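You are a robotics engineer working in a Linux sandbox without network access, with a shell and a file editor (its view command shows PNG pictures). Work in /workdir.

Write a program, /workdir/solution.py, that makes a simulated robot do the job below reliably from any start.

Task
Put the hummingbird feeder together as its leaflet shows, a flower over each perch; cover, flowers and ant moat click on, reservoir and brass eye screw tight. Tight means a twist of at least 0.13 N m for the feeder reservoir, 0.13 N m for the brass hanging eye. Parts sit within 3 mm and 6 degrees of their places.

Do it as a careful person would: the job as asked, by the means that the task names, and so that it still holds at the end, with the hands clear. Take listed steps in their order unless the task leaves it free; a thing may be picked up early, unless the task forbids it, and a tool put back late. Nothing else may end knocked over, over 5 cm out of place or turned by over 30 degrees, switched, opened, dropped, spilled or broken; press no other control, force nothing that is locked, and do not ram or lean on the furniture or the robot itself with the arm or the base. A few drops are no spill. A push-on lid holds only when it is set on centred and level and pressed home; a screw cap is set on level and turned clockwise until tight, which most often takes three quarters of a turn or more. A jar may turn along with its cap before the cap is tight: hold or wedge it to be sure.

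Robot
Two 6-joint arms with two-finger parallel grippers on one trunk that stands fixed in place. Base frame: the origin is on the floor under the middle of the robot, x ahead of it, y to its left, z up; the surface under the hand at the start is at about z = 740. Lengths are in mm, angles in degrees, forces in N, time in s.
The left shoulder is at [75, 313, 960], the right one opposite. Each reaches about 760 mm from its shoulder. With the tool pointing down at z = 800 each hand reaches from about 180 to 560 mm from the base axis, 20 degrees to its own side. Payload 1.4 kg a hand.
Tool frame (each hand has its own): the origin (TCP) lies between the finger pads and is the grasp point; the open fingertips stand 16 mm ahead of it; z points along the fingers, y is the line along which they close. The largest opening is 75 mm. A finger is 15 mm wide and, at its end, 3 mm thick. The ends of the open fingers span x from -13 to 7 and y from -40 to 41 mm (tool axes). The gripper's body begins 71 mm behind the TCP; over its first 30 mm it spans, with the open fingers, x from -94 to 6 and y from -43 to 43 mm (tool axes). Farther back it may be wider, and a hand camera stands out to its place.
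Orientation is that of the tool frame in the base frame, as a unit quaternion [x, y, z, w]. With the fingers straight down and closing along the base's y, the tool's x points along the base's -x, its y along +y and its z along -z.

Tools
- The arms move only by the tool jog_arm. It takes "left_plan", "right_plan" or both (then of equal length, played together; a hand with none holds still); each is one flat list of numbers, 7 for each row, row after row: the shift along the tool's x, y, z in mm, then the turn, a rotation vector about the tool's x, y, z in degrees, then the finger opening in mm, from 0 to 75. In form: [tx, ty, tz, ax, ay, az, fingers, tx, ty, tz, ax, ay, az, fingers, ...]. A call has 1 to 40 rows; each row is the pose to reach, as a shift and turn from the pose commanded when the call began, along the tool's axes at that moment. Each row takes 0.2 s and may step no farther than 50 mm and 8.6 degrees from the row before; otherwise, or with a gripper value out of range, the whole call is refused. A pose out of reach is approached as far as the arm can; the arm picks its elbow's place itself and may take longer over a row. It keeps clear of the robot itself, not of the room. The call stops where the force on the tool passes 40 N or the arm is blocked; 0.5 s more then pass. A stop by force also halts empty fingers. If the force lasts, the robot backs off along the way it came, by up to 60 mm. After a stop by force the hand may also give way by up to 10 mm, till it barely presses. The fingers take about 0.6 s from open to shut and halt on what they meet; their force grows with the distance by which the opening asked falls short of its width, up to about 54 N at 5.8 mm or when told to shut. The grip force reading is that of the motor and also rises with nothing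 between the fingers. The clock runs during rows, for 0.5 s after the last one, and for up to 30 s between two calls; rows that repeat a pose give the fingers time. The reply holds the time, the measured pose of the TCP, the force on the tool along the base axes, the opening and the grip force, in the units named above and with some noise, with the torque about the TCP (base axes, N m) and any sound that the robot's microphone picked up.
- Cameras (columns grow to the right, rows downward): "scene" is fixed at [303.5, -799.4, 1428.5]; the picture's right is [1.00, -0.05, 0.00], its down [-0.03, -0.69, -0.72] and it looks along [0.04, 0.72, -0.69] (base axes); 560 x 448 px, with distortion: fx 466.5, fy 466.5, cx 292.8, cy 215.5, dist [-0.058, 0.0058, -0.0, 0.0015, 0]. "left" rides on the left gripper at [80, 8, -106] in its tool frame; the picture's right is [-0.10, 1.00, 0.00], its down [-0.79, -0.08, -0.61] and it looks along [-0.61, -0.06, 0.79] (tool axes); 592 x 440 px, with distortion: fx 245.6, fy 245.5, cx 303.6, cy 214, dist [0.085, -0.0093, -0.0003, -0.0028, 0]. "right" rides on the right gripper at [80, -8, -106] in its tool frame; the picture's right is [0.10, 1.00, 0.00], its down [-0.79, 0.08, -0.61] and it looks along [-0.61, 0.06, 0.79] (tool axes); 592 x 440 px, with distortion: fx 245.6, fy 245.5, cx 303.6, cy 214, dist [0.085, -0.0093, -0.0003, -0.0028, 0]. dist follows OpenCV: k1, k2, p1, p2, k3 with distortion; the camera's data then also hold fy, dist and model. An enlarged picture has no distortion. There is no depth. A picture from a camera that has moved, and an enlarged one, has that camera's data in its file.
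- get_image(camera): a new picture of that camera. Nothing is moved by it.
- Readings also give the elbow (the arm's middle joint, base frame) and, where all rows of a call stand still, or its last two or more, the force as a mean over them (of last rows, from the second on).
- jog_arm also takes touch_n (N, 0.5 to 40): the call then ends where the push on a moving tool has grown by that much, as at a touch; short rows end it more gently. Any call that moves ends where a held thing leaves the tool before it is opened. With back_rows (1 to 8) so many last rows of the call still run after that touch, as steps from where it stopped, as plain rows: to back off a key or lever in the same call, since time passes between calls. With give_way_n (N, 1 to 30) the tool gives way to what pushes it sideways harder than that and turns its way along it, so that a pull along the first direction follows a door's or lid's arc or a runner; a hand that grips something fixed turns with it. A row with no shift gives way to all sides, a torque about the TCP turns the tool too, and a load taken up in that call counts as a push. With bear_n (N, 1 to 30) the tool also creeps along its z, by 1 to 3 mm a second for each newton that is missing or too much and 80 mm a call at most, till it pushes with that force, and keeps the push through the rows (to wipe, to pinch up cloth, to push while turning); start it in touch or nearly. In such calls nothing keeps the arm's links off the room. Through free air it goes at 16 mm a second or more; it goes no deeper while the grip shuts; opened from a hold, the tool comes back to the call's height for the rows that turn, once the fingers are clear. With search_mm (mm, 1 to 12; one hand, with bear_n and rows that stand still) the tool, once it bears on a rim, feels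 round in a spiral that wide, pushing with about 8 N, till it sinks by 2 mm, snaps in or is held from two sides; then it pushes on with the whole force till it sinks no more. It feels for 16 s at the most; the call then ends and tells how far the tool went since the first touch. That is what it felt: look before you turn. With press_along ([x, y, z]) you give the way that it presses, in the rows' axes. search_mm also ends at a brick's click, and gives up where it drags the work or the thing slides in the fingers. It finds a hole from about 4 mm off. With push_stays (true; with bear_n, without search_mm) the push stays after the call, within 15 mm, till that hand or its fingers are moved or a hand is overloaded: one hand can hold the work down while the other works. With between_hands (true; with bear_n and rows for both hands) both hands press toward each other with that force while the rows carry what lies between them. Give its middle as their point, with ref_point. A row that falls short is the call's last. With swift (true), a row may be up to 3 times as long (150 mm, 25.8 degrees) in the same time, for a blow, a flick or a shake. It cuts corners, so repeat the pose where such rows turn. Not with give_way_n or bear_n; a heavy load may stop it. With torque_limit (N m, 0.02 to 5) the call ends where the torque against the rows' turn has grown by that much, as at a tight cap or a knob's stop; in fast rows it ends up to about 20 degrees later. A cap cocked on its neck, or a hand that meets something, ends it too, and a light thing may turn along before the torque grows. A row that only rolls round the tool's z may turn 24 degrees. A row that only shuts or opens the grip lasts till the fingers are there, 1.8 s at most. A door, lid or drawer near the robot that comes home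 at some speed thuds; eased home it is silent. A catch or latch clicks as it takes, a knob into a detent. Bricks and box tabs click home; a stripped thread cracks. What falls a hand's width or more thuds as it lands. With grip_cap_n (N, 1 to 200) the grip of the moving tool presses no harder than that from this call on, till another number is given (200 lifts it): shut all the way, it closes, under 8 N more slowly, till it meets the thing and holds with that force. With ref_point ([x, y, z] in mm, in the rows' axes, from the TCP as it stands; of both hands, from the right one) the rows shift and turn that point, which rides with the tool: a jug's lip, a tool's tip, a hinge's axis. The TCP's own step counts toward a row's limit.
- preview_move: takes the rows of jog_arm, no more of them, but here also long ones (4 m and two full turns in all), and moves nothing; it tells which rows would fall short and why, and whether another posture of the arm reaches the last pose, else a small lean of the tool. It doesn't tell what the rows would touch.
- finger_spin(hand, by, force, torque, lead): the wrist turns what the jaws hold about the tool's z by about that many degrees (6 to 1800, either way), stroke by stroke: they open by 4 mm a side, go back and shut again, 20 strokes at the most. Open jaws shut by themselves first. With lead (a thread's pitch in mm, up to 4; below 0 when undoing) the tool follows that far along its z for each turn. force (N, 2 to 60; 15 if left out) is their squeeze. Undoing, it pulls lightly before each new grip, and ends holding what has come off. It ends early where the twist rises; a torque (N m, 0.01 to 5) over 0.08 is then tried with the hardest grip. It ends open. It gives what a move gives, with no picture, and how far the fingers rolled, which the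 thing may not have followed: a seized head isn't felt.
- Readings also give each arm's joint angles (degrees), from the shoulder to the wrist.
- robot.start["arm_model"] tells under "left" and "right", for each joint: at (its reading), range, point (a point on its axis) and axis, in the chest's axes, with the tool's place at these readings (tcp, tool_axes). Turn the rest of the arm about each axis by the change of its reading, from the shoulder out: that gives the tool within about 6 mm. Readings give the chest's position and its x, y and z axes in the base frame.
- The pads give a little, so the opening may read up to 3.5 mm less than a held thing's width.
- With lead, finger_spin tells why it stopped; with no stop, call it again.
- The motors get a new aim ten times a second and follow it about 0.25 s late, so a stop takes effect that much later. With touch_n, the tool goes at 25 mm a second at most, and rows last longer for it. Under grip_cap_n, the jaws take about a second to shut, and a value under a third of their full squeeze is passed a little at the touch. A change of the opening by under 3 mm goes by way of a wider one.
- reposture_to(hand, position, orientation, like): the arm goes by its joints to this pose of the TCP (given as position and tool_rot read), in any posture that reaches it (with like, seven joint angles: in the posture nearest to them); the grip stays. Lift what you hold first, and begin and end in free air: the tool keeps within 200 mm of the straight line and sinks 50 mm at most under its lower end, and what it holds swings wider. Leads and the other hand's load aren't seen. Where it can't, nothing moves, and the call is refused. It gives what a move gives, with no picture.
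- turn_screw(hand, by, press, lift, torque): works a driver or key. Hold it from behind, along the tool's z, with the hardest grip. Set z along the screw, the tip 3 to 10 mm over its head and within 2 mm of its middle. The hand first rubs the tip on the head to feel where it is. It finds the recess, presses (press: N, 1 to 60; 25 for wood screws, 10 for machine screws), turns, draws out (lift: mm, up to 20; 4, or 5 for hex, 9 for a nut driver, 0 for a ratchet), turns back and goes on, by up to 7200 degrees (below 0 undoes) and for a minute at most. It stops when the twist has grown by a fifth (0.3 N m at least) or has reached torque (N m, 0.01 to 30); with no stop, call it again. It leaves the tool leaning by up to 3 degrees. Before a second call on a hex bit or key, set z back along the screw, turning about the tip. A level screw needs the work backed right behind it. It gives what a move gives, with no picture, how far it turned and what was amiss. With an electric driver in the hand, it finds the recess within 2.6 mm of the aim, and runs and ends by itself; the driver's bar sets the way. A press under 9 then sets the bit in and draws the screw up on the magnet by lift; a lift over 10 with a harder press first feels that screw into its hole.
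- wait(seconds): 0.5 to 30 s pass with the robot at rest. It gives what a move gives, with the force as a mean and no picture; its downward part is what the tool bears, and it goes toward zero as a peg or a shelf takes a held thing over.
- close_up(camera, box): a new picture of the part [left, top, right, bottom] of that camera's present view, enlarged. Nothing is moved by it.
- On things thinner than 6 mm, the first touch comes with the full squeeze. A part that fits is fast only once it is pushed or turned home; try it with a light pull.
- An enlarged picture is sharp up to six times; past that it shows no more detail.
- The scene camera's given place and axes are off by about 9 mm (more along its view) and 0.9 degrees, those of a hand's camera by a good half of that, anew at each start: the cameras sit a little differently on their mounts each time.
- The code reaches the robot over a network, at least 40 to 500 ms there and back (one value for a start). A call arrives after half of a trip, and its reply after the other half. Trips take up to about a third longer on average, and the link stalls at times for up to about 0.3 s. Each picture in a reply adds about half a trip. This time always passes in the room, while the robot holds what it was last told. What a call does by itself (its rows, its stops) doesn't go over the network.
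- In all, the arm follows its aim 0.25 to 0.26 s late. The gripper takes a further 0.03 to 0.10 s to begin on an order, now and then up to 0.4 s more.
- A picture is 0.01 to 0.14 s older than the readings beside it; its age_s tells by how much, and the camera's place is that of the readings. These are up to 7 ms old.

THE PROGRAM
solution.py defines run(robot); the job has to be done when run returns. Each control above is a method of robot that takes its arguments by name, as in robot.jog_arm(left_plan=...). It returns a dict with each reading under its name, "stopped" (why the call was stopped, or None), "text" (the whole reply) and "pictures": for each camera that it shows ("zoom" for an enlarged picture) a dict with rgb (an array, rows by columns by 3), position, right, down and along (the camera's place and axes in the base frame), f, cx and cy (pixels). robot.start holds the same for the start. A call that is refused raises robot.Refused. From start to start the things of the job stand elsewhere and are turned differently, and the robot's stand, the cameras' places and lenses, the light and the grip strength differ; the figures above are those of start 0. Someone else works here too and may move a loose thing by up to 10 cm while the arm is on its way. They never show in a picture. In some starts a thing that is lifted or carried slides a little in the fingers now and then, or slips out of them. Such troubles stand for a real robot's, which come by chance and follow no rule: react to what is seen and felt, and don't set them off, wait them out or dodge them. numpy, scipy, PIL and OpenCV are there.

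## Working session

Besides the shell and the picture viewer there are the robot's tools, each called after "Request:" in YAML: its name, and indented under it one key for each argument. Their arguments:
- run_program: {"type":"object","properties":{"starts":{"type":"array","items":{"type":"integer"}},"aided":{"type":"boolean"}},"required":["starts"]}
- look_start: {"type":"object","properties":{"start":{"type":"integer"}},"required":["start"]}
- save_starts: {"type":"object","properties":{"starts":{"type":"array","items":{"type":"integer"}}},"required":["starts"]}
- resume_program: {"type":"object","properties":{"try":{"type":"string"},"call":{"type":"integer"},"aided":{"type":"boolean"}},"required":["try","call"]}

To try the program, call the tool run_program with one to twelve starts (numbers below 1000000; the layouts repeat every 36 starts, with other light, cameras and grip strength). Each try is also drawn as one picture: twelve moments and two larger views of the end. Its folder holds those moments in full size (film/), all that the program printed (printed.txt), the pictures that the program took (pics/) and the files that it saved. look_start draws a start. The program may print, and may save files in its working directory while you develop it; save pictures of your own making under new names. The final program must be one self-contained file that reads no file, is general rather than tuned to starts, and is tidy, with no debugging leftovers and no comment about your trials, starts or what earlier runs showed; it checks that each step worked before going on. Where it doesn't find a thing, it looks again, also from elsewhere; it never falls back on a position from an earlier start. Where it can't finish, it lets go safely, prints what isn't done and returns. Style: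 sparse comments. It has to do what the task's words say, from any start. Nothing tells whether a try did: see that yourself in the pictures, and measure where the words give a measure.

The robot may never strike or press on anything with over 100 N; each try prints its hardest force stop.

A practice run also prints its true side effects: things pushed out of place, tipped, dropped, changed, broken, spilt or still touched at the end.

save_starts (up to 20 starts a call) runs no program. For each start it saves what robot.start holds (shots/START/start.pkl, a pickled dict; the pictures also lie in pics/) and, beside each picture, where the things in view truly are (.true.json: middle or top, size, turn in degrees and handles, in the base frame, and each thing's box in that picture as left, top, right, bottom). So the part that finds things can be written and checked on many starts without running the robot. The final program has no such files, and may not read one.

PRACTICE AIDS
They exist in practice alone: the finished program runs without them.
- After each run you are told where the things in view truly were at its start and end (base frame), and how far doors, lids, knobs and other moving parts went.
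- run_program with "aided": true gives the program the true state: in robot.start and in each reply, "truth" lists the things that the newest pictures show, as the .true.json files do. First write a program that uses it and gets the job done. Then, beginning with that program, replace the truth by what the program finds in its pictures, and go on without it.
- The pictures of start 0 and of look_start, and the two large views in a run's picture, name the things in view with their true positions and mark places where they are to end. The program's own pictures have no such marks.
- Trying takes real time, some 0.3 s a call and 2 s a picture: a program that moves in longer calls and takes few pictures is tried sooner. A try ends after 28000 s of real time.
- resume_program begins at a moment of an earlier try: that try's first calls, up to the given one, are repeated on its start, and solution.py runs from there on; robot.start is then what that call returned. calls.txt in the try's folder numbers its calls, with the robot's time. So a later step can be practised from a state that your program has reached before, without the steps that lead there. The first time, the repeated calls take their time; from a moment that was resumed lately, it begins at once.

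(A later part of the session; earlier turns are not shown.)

```bash
cd /workdir; cat exp/dev.py; cat src/a_geom.py src/c_parts.py src/e_kin.py
```

```text
import os; os.environ['OPENBLAS_NUM_THREADS']='1'
import sys,pickle,time,glob,json
sys.path.insert(0,'/workdir/exp'); sys.path.insert(0,'/workdir')
PIXEL_ORIGIN=-0.5; EDGE_BIAS=0.25
class _Dev:
    n=0; t=0; f=None; truth={}
    def log(s,name,k,r):
        s.n+=1; s.t=r.get('time',s.t)
        if s.f is None: s.f=open('log.pkl','wb')
        if r.get('heard'): s.say('HEARD',r['heard'])
        if r.get('pictures'):
            for t in r.get('truth',[]): s.seen[t['name'],tuple(t['centre'])]=thing_of(t)
        q=dict(r); q['pictures']={c:{a:b for a,b in p.items() if a!='rgb'} for c,p in r.get('pictures',{}).items()}
        pickle.dump((name,k,q),s.f); s.f.flush()
    def note(s,tag,**k):
        if s.f: pickle.dump(('note',tag,k),s.f); s.f.flush()
    def settle(s,arm,i,miss): s.note('settle',i=i,miss=miss,q=arm.q,aim=arm.aim,hand=arm.hand)
    def text(s,r): return ' | '.join(l for l in r['text'].split('\n') if not l.startswith(('left_','right_','chest','time','right joints','left joints')))
    quiet=False
    def route(s,arm,spare,ends,n):
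        if spare<0 or ends<5: s.say('route',arm.hand,'spare %.1f ends %.1f stops %d'%(spare,ends,n))
    def fit(s,view,shape,T0,found,tag,quiet=False):
        if not (quiet or s.quiet): s.say('fit',tag,'score %.2f shown %.2f'%(found.score,found.shown),gap(T0,found.T))
        os.makedirs('dbg',exist_ok=True); cv2.imwrite('dbg/%03d_%s.jpg'%(view.call,tag.replace(' ','_')),draw(view,shape,found.T,txt='%d %s %.2f'%(view.call,tag,found.score)))
    def view(s,v): v.call=s.n; s.note('view',call=s.n,T=v.T,bent=v.bent,hand=v.arm.hand,tool=v.arm.T,width=v.arm.width)
    def save(s,cell,name='state'):
        r=cell.robot; cell.robot=None; cs=[a.call for a in cell.arms]
        for a in cell.arms: a.call=None
        pickle.dump((s.n,cell),open('%s_%d.pkl'%(name,s.n),'wb')); cell.robot=r
        for a,c in zip(cell.arms,cs): a.call=c
    def load(s,robot,f):
        s.n,cell=pickle.load(open('/workdir/runs/'+f,'rb')); cell.robot=robot
        for a in cell.arms: a.call=cell.call
        return cell
    out=None
    def say(s,*a): print('[%d %.0fs %.0fc]'%(s.n,s.t,time.process_time()),*a,file=s.out or sys.stdout,flush=True)
    def plan(s,part,p,via): s.say('plan',part.kind,part.middle.round(),'tilt %.0f'%angle_between(part.T[:3,2],UP),'cost %.1f'%p.cost,p.arm.hand,'lean',p.grasp.lean,'w',p.grasp.width,'open',p.opening,'tool %.0f > %.0f'%(angle_between((part.T@p.grasp.T)[:3,2],-UP),angle_between((p.goal@p.grasp.T)[:3,2],-UP)),'VIA %s'%p.goal[:2,3].round() if via else '')
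    def survey(s,c):
        out=[]
        for t in c.things:
            u=[x for x in s.seen.values() if x.kind==t.kind]
            if u and not t.parent: m=lambda x: x.middle if x.shape else x.T[:3,3]; out.append('%s %.0f'%(t.kind[:3],min(norm(m(t)-m(x)) for x in u)))
        s.say('survey errors',' '.join(out)); s.save(c)
    def trouble(s,c,t):
        import traceback; s.say('TROUBLE',t,' < '.join('%s:%d'%(x.name,x.lineno) for x in traceback.extract_tb(t.__traceback__)[::-1][:6])); s.save(c)
    seen={}
DEV=_Dev()
for _f in sorted(glob.glob('/workdir/src/*.py')): exec(compile(open(_f).read(),_f,'exec'))
cv2.setNumThreads(1); np.set_printoptions(precision=2,suppress=True,linewidth=170)
def draw(view,shape,T,im=None,txt='',gain=1.25):
    if im is None: im=np.clip(view.rgb[:,:,::-1]*gain,0,255).astype(np.uint8).copy()
    o=Outline(view,shape,T,5)
    for u,ou in zip(view.project(apply(T,o.points)),o.outer): cv2.circle(im,(int(u[0]*8+.5),int(u[1]*8+.5)),11,(255,0,0) if ou else (255,255,0),-1,cv2.LINE_AA,3)
    if txt: cv2.putText(im,txt,(4,28),0,0.9,(255,255,255),2)
    return im
NAMES={'feeder base':'base','feeder cover':'cover','perch':'perch','feeder flower':'flower','rubber gasket':'gasket','ant moat':'moat','brass hanging eye':'eye','feeder reservoir':'reservoir','drying board':'board','bottle stand':'stand','feeder leaflet':'leaflet'}
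def thing_of(t):
    k=NAMES[t['name']]; c=np.array(t['centre']); R=rot_z(t['yaw'])
    if k=='leaflet': R=rot_z(t['yaw']+90); return Thing(k,pose(R,np.r_[c[:2]-96*R[:2,0],TABLE]))
    if k not in SHAPES: return Thing(k,pose(R,np.r_[c[:2],TABLE]))
    if k=='perch': R=R@rot_y(23)
    if k=='flower': R=R@rot_z(30)
    return Thing(k,pose(R,c-R@SHAPES[k].middle))
def load_log(d):
    L=[]
    with open(d+'/log.pkl','rb') as f:
        while True:
            try: L.append(pickle.load(f))
            except Exception: return L
def guarded(f):
    def run(robot):
        DEV.out=open('say.txt','w')
        try: f(robot)
        except Exception as e:
            import traceback; DEV.say('CRASH',repr(e),' < '.join('%s:%d'%(x.name,x.lineno) for x in traceback.extract_tb(e.__traceback__)[::-1][:7]))
        DEV.say('end'); print('end',DEV.n,'calls %.0f s, cpu %.0f'%(DEV.t,time.process_time()))
    return run
def truth(c,arm,*kinds):
    r=c.call('get_image',camera=arm.hand)
    DEV.say('truth',[(NAMES[t['name']],t['centre'],t['yaw'],t.get('tilt')) for t in r['truth'] if NAMES[t['name']] in kinds])
def kinds(c,k): return [t for t in c.things if t.kind==k]
def load_views(d,n0=0):
    """call number -> (View as given, log record) for a run; n0 = calls repeated before it"""
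    from PIL import Image
    files=sorted([f for f in glob.glob('/workdir/runs/'+d+'/pics/*.png') if not os.path.basename(f).startswith('000')],key=lambda f:int(os.path.basename(f).split('_')[0]))
    out={}; n=n0; i=0
    for name,k,r in load_log('/workdir/runs/'+d):
        if name=='note': continue
        n+=1
        for cam,p in r.get('pictures',{}).items():
            out[n]=(files[i],p,r); i+=1
    return out
def view_of(rec,balance=1.0):
    from PIL import Image
    return View(dict(rec[1],rgb=np.array(Image.open(rec[0]).convert('RGB'))),balance)
"""Assembles the hummingbird feeder in the order of its leaflet.

Lengths are in mm and angles in degrees. A pose is a 4 x 4 matrix in the base frame.
"""
import collections
import contextlib
import functools
import itertools
import re

import cv2
import numpy as np
from scipy.spatial import ConvexHull
from scipy.spatial.transform import Rotation

TABLE = 740.0
UP = np.array([0.0, 0.0, 1.0])
DOWN = np.diag([-1.0, 1.0, -1.0])
HANDS = ("left", "right")
norm = np.linalg.norm


# ---------------------------------------------------------------- poses

def rot(vector):
    return cv2.Rodrigues(np.radians(np.asarray(vector, float)))[0]


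def rot_x(angle):
    return rot([angle, 0, 0])


def rot_y(angle):
    return rot([0, angle, 0])


def rot_z(angle):
    return rot([0, 0, angle])


def rotvec(R):
    return Rotation.from_matrix(R).as_rotvec(degrees=True)


def pose(R=None, p=(0, 0, 0)):
    T = np.eye(4)
    if R is not None:
        T[:3, :3] = R
    T[:3, 3] = p
    return T


def inv(T):
    return pose(T[:3, :3].T, -T[:3, :3].T @ T[:3, 3])


def apply(T, points):
    return np.asarray(points, float) @ T[:3, :3].T + T[:3, 3]


def shifted(T, by):
    T = T.copy()
    T[..., :3, 3] += by
    return T


def raised(T, by):
    return shifted(T, UP * by)


def nudged(T, d):
    """T shifted by d[:3] and turned about its own origin by d[3:]."""
    return pose(rot(d[3:]) @ T[:3, :3], T[:3, 3] + d[:3])


def gap(A, B):
    """The nudge that takes A to B."""
    return np.r_[B[:3, 3] - A[:3, 3], rotvec(B[:3, :3] @ A[:3, :3].T)]


def unit(v):
    return v / (norm(v, axis=-1, keepdims=True) + 1e-12)


def wrap(angle, period=360.0):
    return (angle + period / 2) % period - period / 2


def heading(v):
    return np.degrees(np.arctan2(v[1], v[0]))


def angle_between(a, b):
    return np.degrees(np.arccos(np.clip(unit(a) @ unit(b), -1, 1)))


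def swing(a, b):
    """The shortest rotation that takes direction a to direction b."""
    return rot(unit(np.cross(a, b)) * angle_between(a, b))


def levelled(T):
    return pose(swing(T[:3, 2], UP) @ T[:3, :3], T[:3, 3])


# ---------------------------------------------------------------- the parts

QUARTERS = [pose(rot_z(a)) for a in (0, 90, 180, 270)]


def square(x, half, z):
    return [(x - half, -half, z), (x + half, -half, z), (x + half, half, z), (x - half, half, z)]


SHAPES = {
    "base": Shape("red", [lathe([(0, 0), (59, 0), (59, 28), (55.8, 28)] + arc(53.8, 5, 2, 0, -90) + [(0, 3)], 72)]
                  + [placed(box((57.5, 79.5), (-10.5, 10.5), (0, 16.5)), T) for T in QUARTERS],
                  [apply(T, square(69, 4.5, 16.5)) for T in QUARTERS]),
    "cover": Shape("red", [lathe([(7.9, 0), (55, 0), (55, 7.2), (59.5, 7.2), (59.5, 10.3), (57, 12.5), (21, 12.5),
                                  (21, 33), (15.4, 33), (15.4, 14.9), (7.9, 14.9), (7.9, 0)], 72)],
                   [apply(T, circle(5, 12.5, 41, 20)) for T in QUARTERS]),
    "perch": Shape("green", [box((-6.9, 6.9), (-6.9, 6.9), (0, 13.8), 1.4), box((-4.05, 4.05), (-4.05, 4.05), (-11.5, 2), 0.8),
                             box((0, 35), (-2.85, 2.85), (3, 8.7), 1.2),
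                             placed(lathe(arc(0, -12, 3, -90, 0) + arc(0, 12, 3, 0, 90), 12), pose(rot_x(90), (35, 0, 5.8)))],
                   creases=False),
    "flower": Shape("yellow", [lathe([(0, 0), (3.5, 0), (4.5, 1), (4.5, 9), (9, 9), (10.5, 12.5, 0.4), (11.3, 15.3, 2),
                                      (13, 20.9, 1.6), (12.9, 21, 1.6), (2, 16.9), (0, 16.9)], 48, 6)],
                    [circle(2, 17.2, n=12)]),
    "gasket": Shape("black", [lathe([(8, 0), (14.5, 0), (14.5, 5.6), (8, 5.6), (8, 0)])]),
    "reservoir": Shape("clear", [lathe([(0, 0), (14.2, 0), (14.2, 19.3), (27.7, 39.2)] + arc(22.1, 109.1, 5.6, 0, 90)
                                       + [(8, 114.7), (8, 124), (0, 124)])],
                       [circle(28, z, n=48) for z in (53.8, 73.5, 93.3)]),
    "moat": Shape("red", [lathe([(0, 0), (16, 0), (16, 12), (23.1, 12), (26.5, 34), (23.4, 34), (20.5, 14), (7, 14),
                                 (7, 34), (3, 34), (3, 41), (2, 42), (0, 42)])]),
    "eye": Shape("brass", [lathe([(0, 0), (8.85, 0), (8.85, 10), (4, 13), (0, 13)], 32),
                           placed(lathe(arc(11.8, 0, 2.35, -180, 180, 11), 32), pose(rot_x(90), (0, 0, 26)))]),
}


def fingers(width, length=5):
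    """The two fingers in the tool's frame."""
    levels = ((16, 3.9, -6.4, 0, 0, 1.5, 1.7), (12.9, 7, -9.8, 0, 0, 1.8, 2), (-14.1, 7.3, -32, 0.2, 0.6, 6.4, 6.5),
              (-37.7, 7.4, -57.9, 2.5, 3.5, 16, 18), (-62, 7.4, -100, 3, 3.5, 27, 27))
    V = np.array([(x, width / 2 + y, z) for z, front, back, a, b, c, d in levels[:length]
                  for x, y in ((front, a), (front, c), (back, d), (back, b))])
    F = [(0, 1, 2), (0, 2, 3)]
    for k, i in itertools.product(range(0, len(V) - 4, 4), range(4)):
        j = (i + 1) % 4
        F += [(k + i, k + 4 + j, k + j), (k + i, k + 4 + i, k + 4 + j)]
    F = np.array(F)
    return Shape("dark", [(V, F), (V * (1, -1, 1), F[:, ::-1])], creases=False)


PALM = Shape("dark", [box((-100, 9), (-62, 62), (-100, -60))])


class Tube:
    def __init__(self, outer, low, high, inner=None):
        self.radii = (-outer if inner is None else inner, outer)
        self.span = np.array([self.radii, (low, high)], float)

    def distance(self, p):
        return distance_to_span(np.stack([np.hypot(p[..., 0], p[..., 1]), p[..., 2]], -1), self.span)


class Block:
    def __init__(self, xs, ys, zs, R=np.eye(3)):
        self.span, self.R = np.array([xs, ys, zs], float), R

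    def distance(self, p):
        return distance_to_span(p @ self.R, self.span)


def distance_to_span(p, span):
    d = np.maximum(span[:, 0] - p, p - span[:, 1])
    return norm(np.maximum(d, 0), axis=-1) + np.minimum(d.max(-1), 0)


SOLIDS = {
    "base": [Tube(59, 0, 28, 55.8), Tube(59, 0, 3)]
            + [Block((57, 79.5), (-10.5, 10.5), (0, 16.5), T[:3, :3]) for T in QUARTERS],
    "cover": [Tube(59.5, 0, 12.5), Tube(21, 0, 33, 15.4)],
    "perch": [Block((-7, 7), (-7, 7), (0, 14)), Block((-4, 4), (-4, 4), (-12, 0)),
              Block((0, 35), (-3, 3), (3, 9)), Block((32, 38), (-15, 15), (3, 9))],
    "flower": [Tube(4.5, 0, 9), Tube(11, 9, 15), Tube(14, 15, 21)],
    "gasket": [Tube(14.5, 0, 5.6)],
    "reservoir": [Tube(14.2, 0, 20), Tube(21, 20, 30), Tube(28, 30, 115), Tube(8, 115, 124)],
    "moat": [Tube(16, 0, 12), Tube(26.5, 12, 34), Tube(3, 34, 42)],
    "eye": [Tube(9, 0, 12), Block((-14.2, 14.2), (-2.4, 2.4), (12, 40.2))],
    "board": [Block((-125, 125), (-75, 75), (0, 14)), Block((-123, 123), (-61, 61), (0, 19))],
    "stand": [Tube(36, 0, 17)],
    "robot": [Block((-300, 156), (-432, 432), (76, 138))]
             + [Block((-20, 150), (y - 80, y + 80), (100, 300)) for y in (-300, 300)],
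    "leaflet": [Block((-4, 200), (-212, 212), (0, 330), rot_y(36))],
}
EXTENTS = {kind: max(norm(np.abs(solid.span).max(1)) for solid in solids) for kind, solids in SOLIDS.items()}
COUNTS = {"base": 1, "cover": 1, "perch": 4, "flower": 4, "gasket": 1, "reservoir": 1, "moat": 1, "eye": 1}
# The turn about its own axis after which a part looks the same; 0 for any turn.
SYMMETRY = {"base": 90, "cover": 90, "perch": 360, "flower": 60, "gasket": 0, "reservoir": 0, "moat": 0, "eye": 180}
ORDER = ("cover", "perch", "flower", "gasket", "reservoir", "moat", "eye")
# The steps in which a part may be turned on its seat.
TURN_STEPS = {"cover": 90, "perch": 360, "flower": 20, "gasket": 15, "reservoir": 15, "moat": 15, "eye": 10}
# What each part goes on, and where.
SEATS = {
    "cover": ("base", [pose(p=(0, 0, 21.2))]),
    "perch": ("base", [T @ pose(p=(69, 0, 16.5)) for T in QUARTERS]),
    "flower": ("cover", [T @ pose(p=(41, 0, 3.3)) for T in QUARTERS]),
    "gasket": ("cover", [pose(p=(0, 0, 14))]),
    "reservoir": ("cover", [pose(p=(0, 0, 20))]),
    "moat": ("reservoir", [pose(p=(0, 0, 115))]),
    "eye": ("moat", [pose(p=(0, 0, 34))]),
}
# How far above its seat a part meets the rim of its hole.
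ENTRY = {"cover": 6.8, "perch": 11.5, "flower": 9, "gasket": 19, "reservoir": 13, "moat": 9, "eye": 8}


def nearest_turn(kind, T, like):
    """Of the poses in which a part looks as it does at T, the one nearest to another."""
    R = T[:3, :3].T @ like[:3, :3]
    turn = np.degrees(np.arctan2(R[1, 0] - R[0, 1], R[0, 0] + R[1, 1]))
    return T @ pose(rot_z(turn - (wrap(turn, SYMMETRY[kind]) if SYMMETRY[kind] else 0)))


# ---------------------------------------------------------------- kinematics

# The left arm; the right one is its mirror image. Per joint: the step to it, its axis and its sense.
SHOULDER = np.array([60.0, 300.0, 960.0])
LINKS = (((0, 0, 0), 2, -1), ((20, 0, 0), 1, 1), ((0, 0, 264), 1, 1),
         ((-60, 0, 245), 1, 1), ((0, 0, 74), 0, -1), ((0, 0, 0), 1, 1))
FLANGE = pose(rot_x(90), (44, -166.3, 0))
LIMITS = np.array([(-148, 173), (-88, 118), (2, 175), (-88, 88), (2, 178), (-118, 118)], float)
JOINTS = [0, 1, 3, 4, 5, 6]
MIRROR = {"left": np.ones(4), "right": np.array([1.0, -1.0, 1.0, 1.0])}


def spins(axis, angles):
    """Poses that turn about one coordinate axis."""
    a, i, j = np.radians(angles), (axis + 1) % 3, (axis + 2) % 3
    T = np.tile(np.eye(4), np.shape(a) + (1, 1))
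    T[..., i, i] = T[..., j, j] = np.cos(a)
    T[..., j, i], T[..., i, j] = np.sin(a), -np.sin(a)
    return T


def forward(hand, q):
    """The tool's pose, and the joints' axes and places, for joint angles q[..., 6]."""
    T, axes, places, m = pose(p=SHOULDER), [], [], MIRROR[hand]
    for j, (step, axis, sense) in enumerate(LINKS):
        turn = spins(axis, sense * q[..., j])
        turn[..., :3, 3] = step
        T = T @ turn
        axes.append(sense * T[..., :3, axis] * m[:3] * m[1])
        places.append(T[..., :3, 3] * m[:3])
    return T @ FLANGE * np.outer(m, m), np.stack(axes, -2), np.stack(places, -2)


def inverse(hand, T):
    """Joint angles for tool poses T[..., 4, 4], and how many degrees they keep from their limits."""
    m = MIRROR[hand]
    wrist = T * np.outer(m, m) @ inv(FLANGE)
    x, y, z = np.moveaxis(wrist[..., :3, 3] - SHOULDER, -1, 0)
    q0 = -np.degrees(np.arctan2(y, x))
    R = spins(2, q0) @ wrist
    pitch = np.arctan2(R[..., 0, 1], R[..., 2, 1]) + np.pi
    r, z = np.hypot(x, y) - 20 - 74 * np.sin(pitch), z - 74 * np.cos(pitch)
    upper, lower, kink = 264, np.hypot(60, 245), np.arctan2(60, 245)
    bend = np.arccos(np.clip((r * r + z * z - upper ** 2 - lower ** 2) / (2 * upper * lower), -1, 1))
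    q1 = np.arctan2(r, z) - np.arctan2(lower * np.sin(bend), upper + lower * np.cos(bend))
    q = np.degrees(np.stack([np.radians(q0), q1, bend + kink, pitch - q1 - bend - kink,
                             np.arccos(np.clip(R[..., 1, 1], -1, 1)), np.arctan2(-R[..., 1, 0], R[..., 1, 2])], -1))
    spare = np.minimum(q - LIMITS[:, 0], LIMITS[:, 1] - q).min(-1)
    return q, np.minimum(spare, np.minimum(np.degrees(bend) - 12, 70 - np.abs(q[..., 4] - 90)))


def leverage(axes, places, point):
    """The nudge at a point per degree about each axis, as columns."""
    return np.vstack([np.radians(np.cross(axes, point - places)).T, axes.T])


def gravity(hand, q):
    """The torque of the arm's own weight on each joint, in N m."""
    T, axes, places = forward(hand, q)
    hand_middle = T[..., :3, 3] + T[..., :3, :3] @ (-44, 0, -110)
    masses = ((1, 1.2, places[..., 1:3, :].mean(-2)), (2, 0.9, places[..., 2:4, :].mean(-2)),
              (4, 0.8, places[..., 4, :]), (5, 0.9, hand_middle))
    return sum(kg * (np.arange(6) <= last) * np.sum(np.cross(at[..., None, :] - places, -0.00981 * UP) * axes, -1)
               for last, kg, at in masses)
```

```bash
cd /workdir; cat src/f_arm.py src/g_world.py
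```

```text
# ---------------------------------------------------------------- the arms

# Per joint, in degrees: how far it trails its command, its least step, its play and its sag per N m.
FRICTION = np.array([0.35, 1.35, 0.95, 1.1, 1.0, 0.8])
LEAST_STEP = np.array([0.1, 0.2, 0.2, 0.06, 0.06, 0.15])
PLAY = np.array([0.16, 0.065, 0.01, 0.03, 0.13, 0.08])
SAG = np.array([0, 0.025, 0, 0.55, 0.5, 0])
STIFFNESS = np.radians([80, 80, 80, 10, 10, 10])
# Spread of what differs from start to start: joint offsets, camera mount, shoulder mount.
ERROR_SPREAD = np.array([0.5, 0.6, 0.6, 2.4, 1.0, 2.4, 0.5, 0.5, 0.7, 0.2, 0.2, 0.2, 10, 6, 3, 0.45, 0.4, 0.1])


class Trouble(Exception):
    """A step did not work out."""


class Stuck(Trouble):
    """There is no plan for a step."""


def read_pose(reply, hand):
    return pose(Rotation.from_quat(reply[hand + "_tool_rot"]).as_matrix(), reply[hand + "_position"])


def between(A, B, share):
    return nudged(A, gap(A, B) * share)


class Arm:
    """One arm. q is what its motors read, aim what they were told, T where its tool truly is."""

    def __init__(self, call, hand, start):
        self.call, self.hand = call, hand
        self.side = MIRROR[hand][1]
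        self.shoulder = SHOULDER * MIRROR[hand][:3]
        self.errors, self.play = np.zeros(18), np.zeros(6)
        self.q = self.aim = np.array(start[hand + "_joint angles"])[JOINTS]
        self.lens = View(start["pictures"][hand])
        self.given_mount = self.mount = inv(read_pose(start, hand)) @ self.lens.T
        self.balance = np.ones(3)
        self.opening, self.load, self.held_width, self.lost = 75.0, None, 0.0, True
        self.read(start)

    def read(self, reply):
        q = np.array(reply[self.hand + "_joint angles"])[JOINTS]
        T, axes, places = forward(self.hand, q)
        weight = 1 / np.array([0.12, 0.12, 0.12, 0.05, 0.05, 0.05])
        slope = leverage(axes, places, T[:3, 3]) * weight[:, None]
        miss = gap(T, read_pose(reply, self.hand)) * weight
        self.moved_to(q + np.linalg.solve(slope.T @ slope + np.eye(6) / 0.04 ** 2, slope.T @ miss))
        self.width = reply[self.hand + "_width"]
        self.force = np.array(reply[self.hand + "_wrist_force"])
        self.torque = np.array(reply[self.hand + "_ft_torque"])

    def moved_to(self, q):
        self.play = np.clip(self.play + q - self.q, -PLAY, PLAY)
        self.q = q

    @property
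    def stand(self):
        return nudged(pose(p=self.shoulder), self.errors[12:]) @ pose(p=-self.shoulder)

    @property
    def bent(self):
        return self.q + SAG * gravity(self.hand, self.q) - self.play

    @property
    def T(self):
        return self.stand @ forward(self.hand, self.bent + self.errors[:6])[0]

    @property
    def eye(self):
        return nudged(self.mount, self.errors[6:12])

    def camera(self, bent):
        return self.stand @ forward(self.hand, bent + self.errors[:6])[0] @ self.eye

    def angles(self, T):
        """Motor angles for true poses, and their distance from the limits."""
        q, spare = inverse(self.hand, inv(self.stand) @ T)
        q = q - self.errors[:6] - SAG * gravity(self.hand, q)
        return q, np.minimum(spare + 2, np.minimum(q - LIMITS[:, 0], LIMITS[:, 1] - q).min(-1))

    def jump(self, q):
        """Goes by the joints through free air; this also makes the aim known again."""
        aim = q + FRICTION * np.clip((q - self.q) / 2, -1, 1)
        T = forward(self.hand, aim)[0]
        self.call("reposture_to", hand=self.hand, position=T[:3, 3].tolist(), like=np.insert(aim, 2, 0).tolist(),
                  orientation=Rotation.from_matrix(T[:3, :3]).as_quat().tolist())
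        self.aim, self.lost = aim, False
        if np.abs(self.q - q).max() > 12:
            raise Trouble("the %s arm did not get there" % self.hand)

    def steer(self, aims, opening=None, **options):
        """Sends the motors through these aims, one row each or more."""
        self.opening = self.opening if opening is None else float(np.clip(opening, 0, 75))
        if self.lost:
            self.jump(self.q)
        rows = [self.aim]
        for aim in aims:
            step = gap(*forward(self.hand, np.array([rows[-1], aim]))[0])
            rows += list(np.linspace(rows[-1], aim, int(max(norm(step[:3]) / 44, norm(step[3:]) / 8.2)) + 2)[1:])
        rows = rows[1:]
        while rows:
            batch, rows = rows[:20], rows[20:]
            steps = inv(forward(self.hand, self.aim)[0]) @ forward(self.hand, np.array(batch))[0]
            plan = [float(x) for D in steps for x in (*D[:3, 3], *rotvec(D[:3, :3]), self.opening)]
            reply = self.call("jog_arm", **{self.hand + "_plan": plan}, **options)
            self.aim = batch[-1]
            DEV.note("steer", hand=self.hand, n=DEV.n, aim=self.aim, q=self.q, rows=len(batch))  # dev
            if reply["stopped"]:
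                self.aim, self.lost = self.q.copy(), "torque grew" not in reply["stopped"]
                if self.lost:
                    raise Trouble(reply["stopped"])
                break
        return reply

    def follow(self, poses, opening=None, rest=0, force=0.0, tip=(0, 0, 0), **options):
        """Follows true poses, leading each joint by its friction, and by what it takes to bear down with a force."""
        path, spare = self.angles(np.array(poses))
        if spare.min() < 1.5:
            raise Trouble("out of the %s arm's reach" % self.hand)
        lead, aims = self.aim - self.q - self.bearing(self.q, force, tip), []
        for step, q in zip(np.diff(np.vstack([self.q - self.play, path]), axis=0), path):
            lead = np.clip(lead + 12 * step, -FRICTION - PLAY, FRICTION + PLAY)
            aims.append(q + lead + self.bearing(q, force, tip))
        return self.steer(aims + aims[-1:] * rest, opening, **options)

    def bearing(self, q, force, tip):
        """How far the joints must be led for a point of the tool to bear down with a force."""
        T, axes, places = forward(self.hand, q + self.errors[:6])
        return -force * np.cross(axes, apply(T, tip) - places)[:, 2] / 1000 / STIFFNESS

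    def glide(self, T, pace=25.0, **options):
        """Goes straight to a true pose, pace mm a row."""
        now = self.T
        way = gap(now, T)
        n = int(max(norm(way[:3]) / pace, norm(way[3:]) / min(pace, 7.0))) + 1
        return self.follow([between(now, T, (k + 1) / n) for k in range(n)], **options)

    def slopes(self, point):
        _, axes, places = forward(self.hand, self.bent + self.errors[:6])
        return leverage(axes, places, apply(inv(self.stand), point))

    def settle(self, T, near=1.0, tip=(0, 0, 0), tries=5, rise=0.5):
        """Works a point of the tool to within near of its goal; small errors are left to the wrist.

        With no weight on rise, it is only put on the arc along which the shoulder alone takes it there.
        """
        weight, before = np.array([1, 1, rise, 0.6, 0.6, 0.6]), self.q + 1
        for attempt in range(tries + 1):
            now = self.T @ pose(p=tip)
            miss, slope = gap(now, T @ pose(p=tip)), self.slopes(now[:3, 3])
            if not rise:
                arc = slope[:, 1] / slope[2, 1]
                miss, slope = miss - arc * miss[2], slope - np.outer(arc, slope[2])
            DEV.settle(self, attempt, miss)  # dev
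            miss, slope = miss * weight, slope * weight[:, None]
            if (norm(miss[:3]) < near and norm(miss[3:]) < near + 0.7) or attempt == tries:
                return norm(miss[:3])
            choices = []
            for free in itertools.product((0, 1), *[(0, 1)[:1 + (rise > 0)]] * 2, (0, 1), (0, 1), (0, 1)):
                step = np.linalg.solve((slope * free).T @ (slope * free) + 0.02 * np.eye(6), (slope * free).T @ miss)
                doubt = norm(slope * LEAST_STEP * free) ** 2
                choices.append((norm(miss - slope @ step) ** 2 + doubt, np.round(step, 6)))
            step = min(choices, key=lambda choice: choice[0])[1]
            sense, lag = np.sign(step), self.aim - self.q
            step = step + sense * PLAY - self.play * np.abs(sense)
            stuck = np.abs(self.q - before) < 0.3
            lead = sense * np.clip(lag * sense, FRICTION + 0.7 * LEAST_STEP, np.where(stuck, 2.5, 1.25) * FRICTION)
            before = self.q
            aim = self.q + np.where(sense == 0, 0.5 * lag, lead + step)
            self.steer([aim, aim])

    def dip(self, by, point):
        """Lowers a point of the tool, or lifts it, by the shoulder alone."""
        step, lag = -by / self.slopes(point)[2, 1], self.aim - self.q
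        aim = self.q + 0.4 * np.clip(lag, -FRICTION, FRICTION)
        aim[1] = self.q[1] + np.sign(step) * np.clip(np.sign(step) * lag[1], FRICTION[1] + 0.2, 2.4)
        return self.steer([aim + np.eye(6)[1] * step * share for share in (0, 0.33, 0.67, 1)])

    def push(self, force, tip, rows=4):
        """Bears straight down on what a point of the tool touches."""
        lead = self.bearing(self.q, force, tip)
        lead[:3] += np.clip(self.bearing(self.q, 4, tip), -FRICTION, FRICTION)[:3] * (force > 0)
        return self.steer(list(np.linspace(self.aim, self.q + lead, rows + 1)[1:]) + [self.q + lead])

    def grip(self, opening):
        self.rest(1, opening)

    def rest(self, rows, opening=None):
        self.steer([self.q if self.lost else self.aim] * rows, opening)

    def picture(self, box=None):
        """A picture of the hand's camera, or of a box in it, with the hand noted as hiding things."""
        if box is None:
            view = View(self.call("get_image", camera=self.hand)["pictures"][self.hand], self.balance)
        else:
            view = View(self.call("close_up", camera=self.hand, box=box)["pictures"]["zoom"], self.balance)
        self.moved_to(inverse(self.hand, view.T @ inv(self.given_mount))[0])
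        view.T = self.T @ self.eye
        view.hand = [(fingers(max(self.width, 0)), inv(self.eye)), (PALM, inv(self.eye))]
        view.unhide()
        view.arm, view.bent = self, self.bent
        DEV.view(view)  # dev
        return view

    def close_up(self, points, spare=6.0):
        """An enlarged picture that takes in these points and spare mm around them."""
        self.lens.T = self.T @ self.eye
        pixels = self.lens.project(points)
        spare = spare * self.lens.f / norm(np.mean(points, 0) - self.lens.T[:3, 3])
        low = np.clip(pixels.min(0) - spare, 0, self.lens.size)
        high = np.clip(pixels.max(0) + spare, 0, self.lens.size)
        size = np.minimum(max((high - low).max(), 130), self.lens.size)
        low = np.clip((low + high - size) / 2, 0, self.lens.size - size)
        return self.picture([int(x) for x in (*low, *(low + size))])


# ---------------------------------------------------------------- what is where

class Thing:
    """A part or an obstacle. Once fitted, it has a parent and a place on it."""

    def __init__(self, kind, T):
        self.kind, self.pose, self.shape = kind, T, SHAPES.get(kind)
        self.parent = self.hand = self.stay = None
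        self.examined = self.firm = False
        self.failures, self.turned = [], 0.0

    @property
    def T(self):
        carrier = self.hand or self.parent
        return self.pose if carrier is None else carrier.T @ self.pose

    @property
    def root(self):
        return self.parent.root if self.parent else self

    def rides_on(self, other):
        return self is other or self.parent is not None and self.parent.rides_on(other)

    @property
    def middle(self):
        return apply(self.T, self.shape.middle)

    def put(self, T, parent=None, hand=None):
        carrier = hand or parent
        self.parent, self.hand = parent, hand
        self.pose = T if carrier is None else inv(carrier.T) @ T

    def distance(self, points):
        local = apply(inv(self.T), points)
        return np.min([solid.distance(local) for solid in SOLIDS[self.kind]], 0)


class Stay:
    """A part standing level at one place, with the sightings of it there. Only the base shows its turn well."""

    def __init__(self, kind, T):
        self.kind, self.T, self.sightings = kind, T, []

    def add(self, view, found):
        turn = heading(self.T[:, 0]) - heading(found.T[:, 0])
        T = found.T @ pose(rot_z(turn - wrap(turn, 90) * (self.kind == "base")))
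        floor = np.diag([0.4, 0.4, 0.4, 0.2, 0.2, 0.2 if self.kind == "base" else 99]) ** 2
        info = np.linalg.inv(np.linalg.inv(found.info + 1e-6 * np.eye(6)) + floor)
        self.sightings.append((view.arm, view.bent, inv(view.T) @ T, info))


def calibrate(arms, stays, rounds=3):
    """Finds the arms' errors that make all sightings agree with each other and with the table."""
    size = 18 * len(arms)
    for _ in range(rounds):
        H = np.diag(np.tile(ERROR_SPREAD, len(arms)) ** -2.0)
        g = -H @ np.concatenate([arm.errors for arm in arms])
        eliminated = []
        for stay in stays:
            own = np.diag([1e-6, 1e-6, 6, 100, 100, 1e-4])
            pull = own @ np.r_[0, 0, TABLE - stay.T[2, 3], gap(stay.T, levelled(stay.T))[3:]]
            cross = np.zeros((6, size))
            for arm, bent, seen, info in stay.sightings:
                tool, axes, places = forward(arm.hand, bent + arm.errors[:6])
                stand = arm.stand
                camera = stand @ tool @ arm.eye
                miss, at, R = gap(stay.T, camera @ seen), stay.T[:3, 3], tool[:3, :3]
                slope, k = np.zeros((6, size)), 18 * arms.index(arm)
                slope[:, k:k + 18] = np.hstack([leverage(axes, apply(stand, places), at), np.vstack([R, 0 * R]),
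                                                leverage(R.T, camera[:3, 3], at), np.eye(6)[:, :3],
                                                leverage(np.eye(3), arm.shoulder, at)])
                W = info / np.sqrt(1 + miss @ info @ miss / 12)
                H += slope.T @ W @ slope
                g -= slope.T @ W @ miss
                own, pull, cross = own + W, pull + W @ miss, cross + W @ slope
            free, tied = np.linalg.solve(own, pull), np.linalg.solve(own, cross)
            H -= cross.T @ tied
            g += cross.T @ free
            eliminated.append((free, tied))
        step = np.linalg.solve(H, g)
        for k, arm in enumerate(arms):
            arm.errors = arm.errors + step[18 * k:18 * k + 18]
        for stay, (free, tied) in zip(stays, eliminated):
            stay.T = nudged(stay.T, free + tied @ step)


def colour_balance(view):
    """Gains that give the table its usual colour."""
    grid = np.array(list(itertools.product(range(330, 620, 10), range(-450, 450, 10), [TABLE])), float)
    pixels = view.project(grid[apply(inv(view.T), grid)[:, 2] > 20])
    rgb = view.sample(pixels[view.inside(pixels)][None])[0]
    rgb = rgb[rgb[:, 1] >= np.percentile(rgb[:, 1], 60)]
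    return TABLE_COLOUR / np.median(rgb / rgb[:, 1:2], 0)


def find_mount(arm):
    """Finds where the camera sits by the outline of the fingers at three openings."""
    views, shapes = [], []
    for opening in (40, 0, 75):
        arm.grip(opening)
        view = arm.picture([150, 130, 450, 355])
        view.T, view.screens = arm.given_mount, []
        views.append(view)
        shapes.append(fingers(max(arm.width, 0), 4))
    best = max((fit(views, shapes, pose(p=(x, y, 0)), 8, (8, 8, 8, 0.3, 0.3, 0.3), 9)
                for x in (-5, 5) for y in (-5, 5)), key=lambda found: found.score)
    DEV.say("mount", arm.hand, gap(np.eye(4), best.T), round(best.score, 2))  # dev
    arm.mount = inv(best.T) @ arm.given_mount
    return best.score
```

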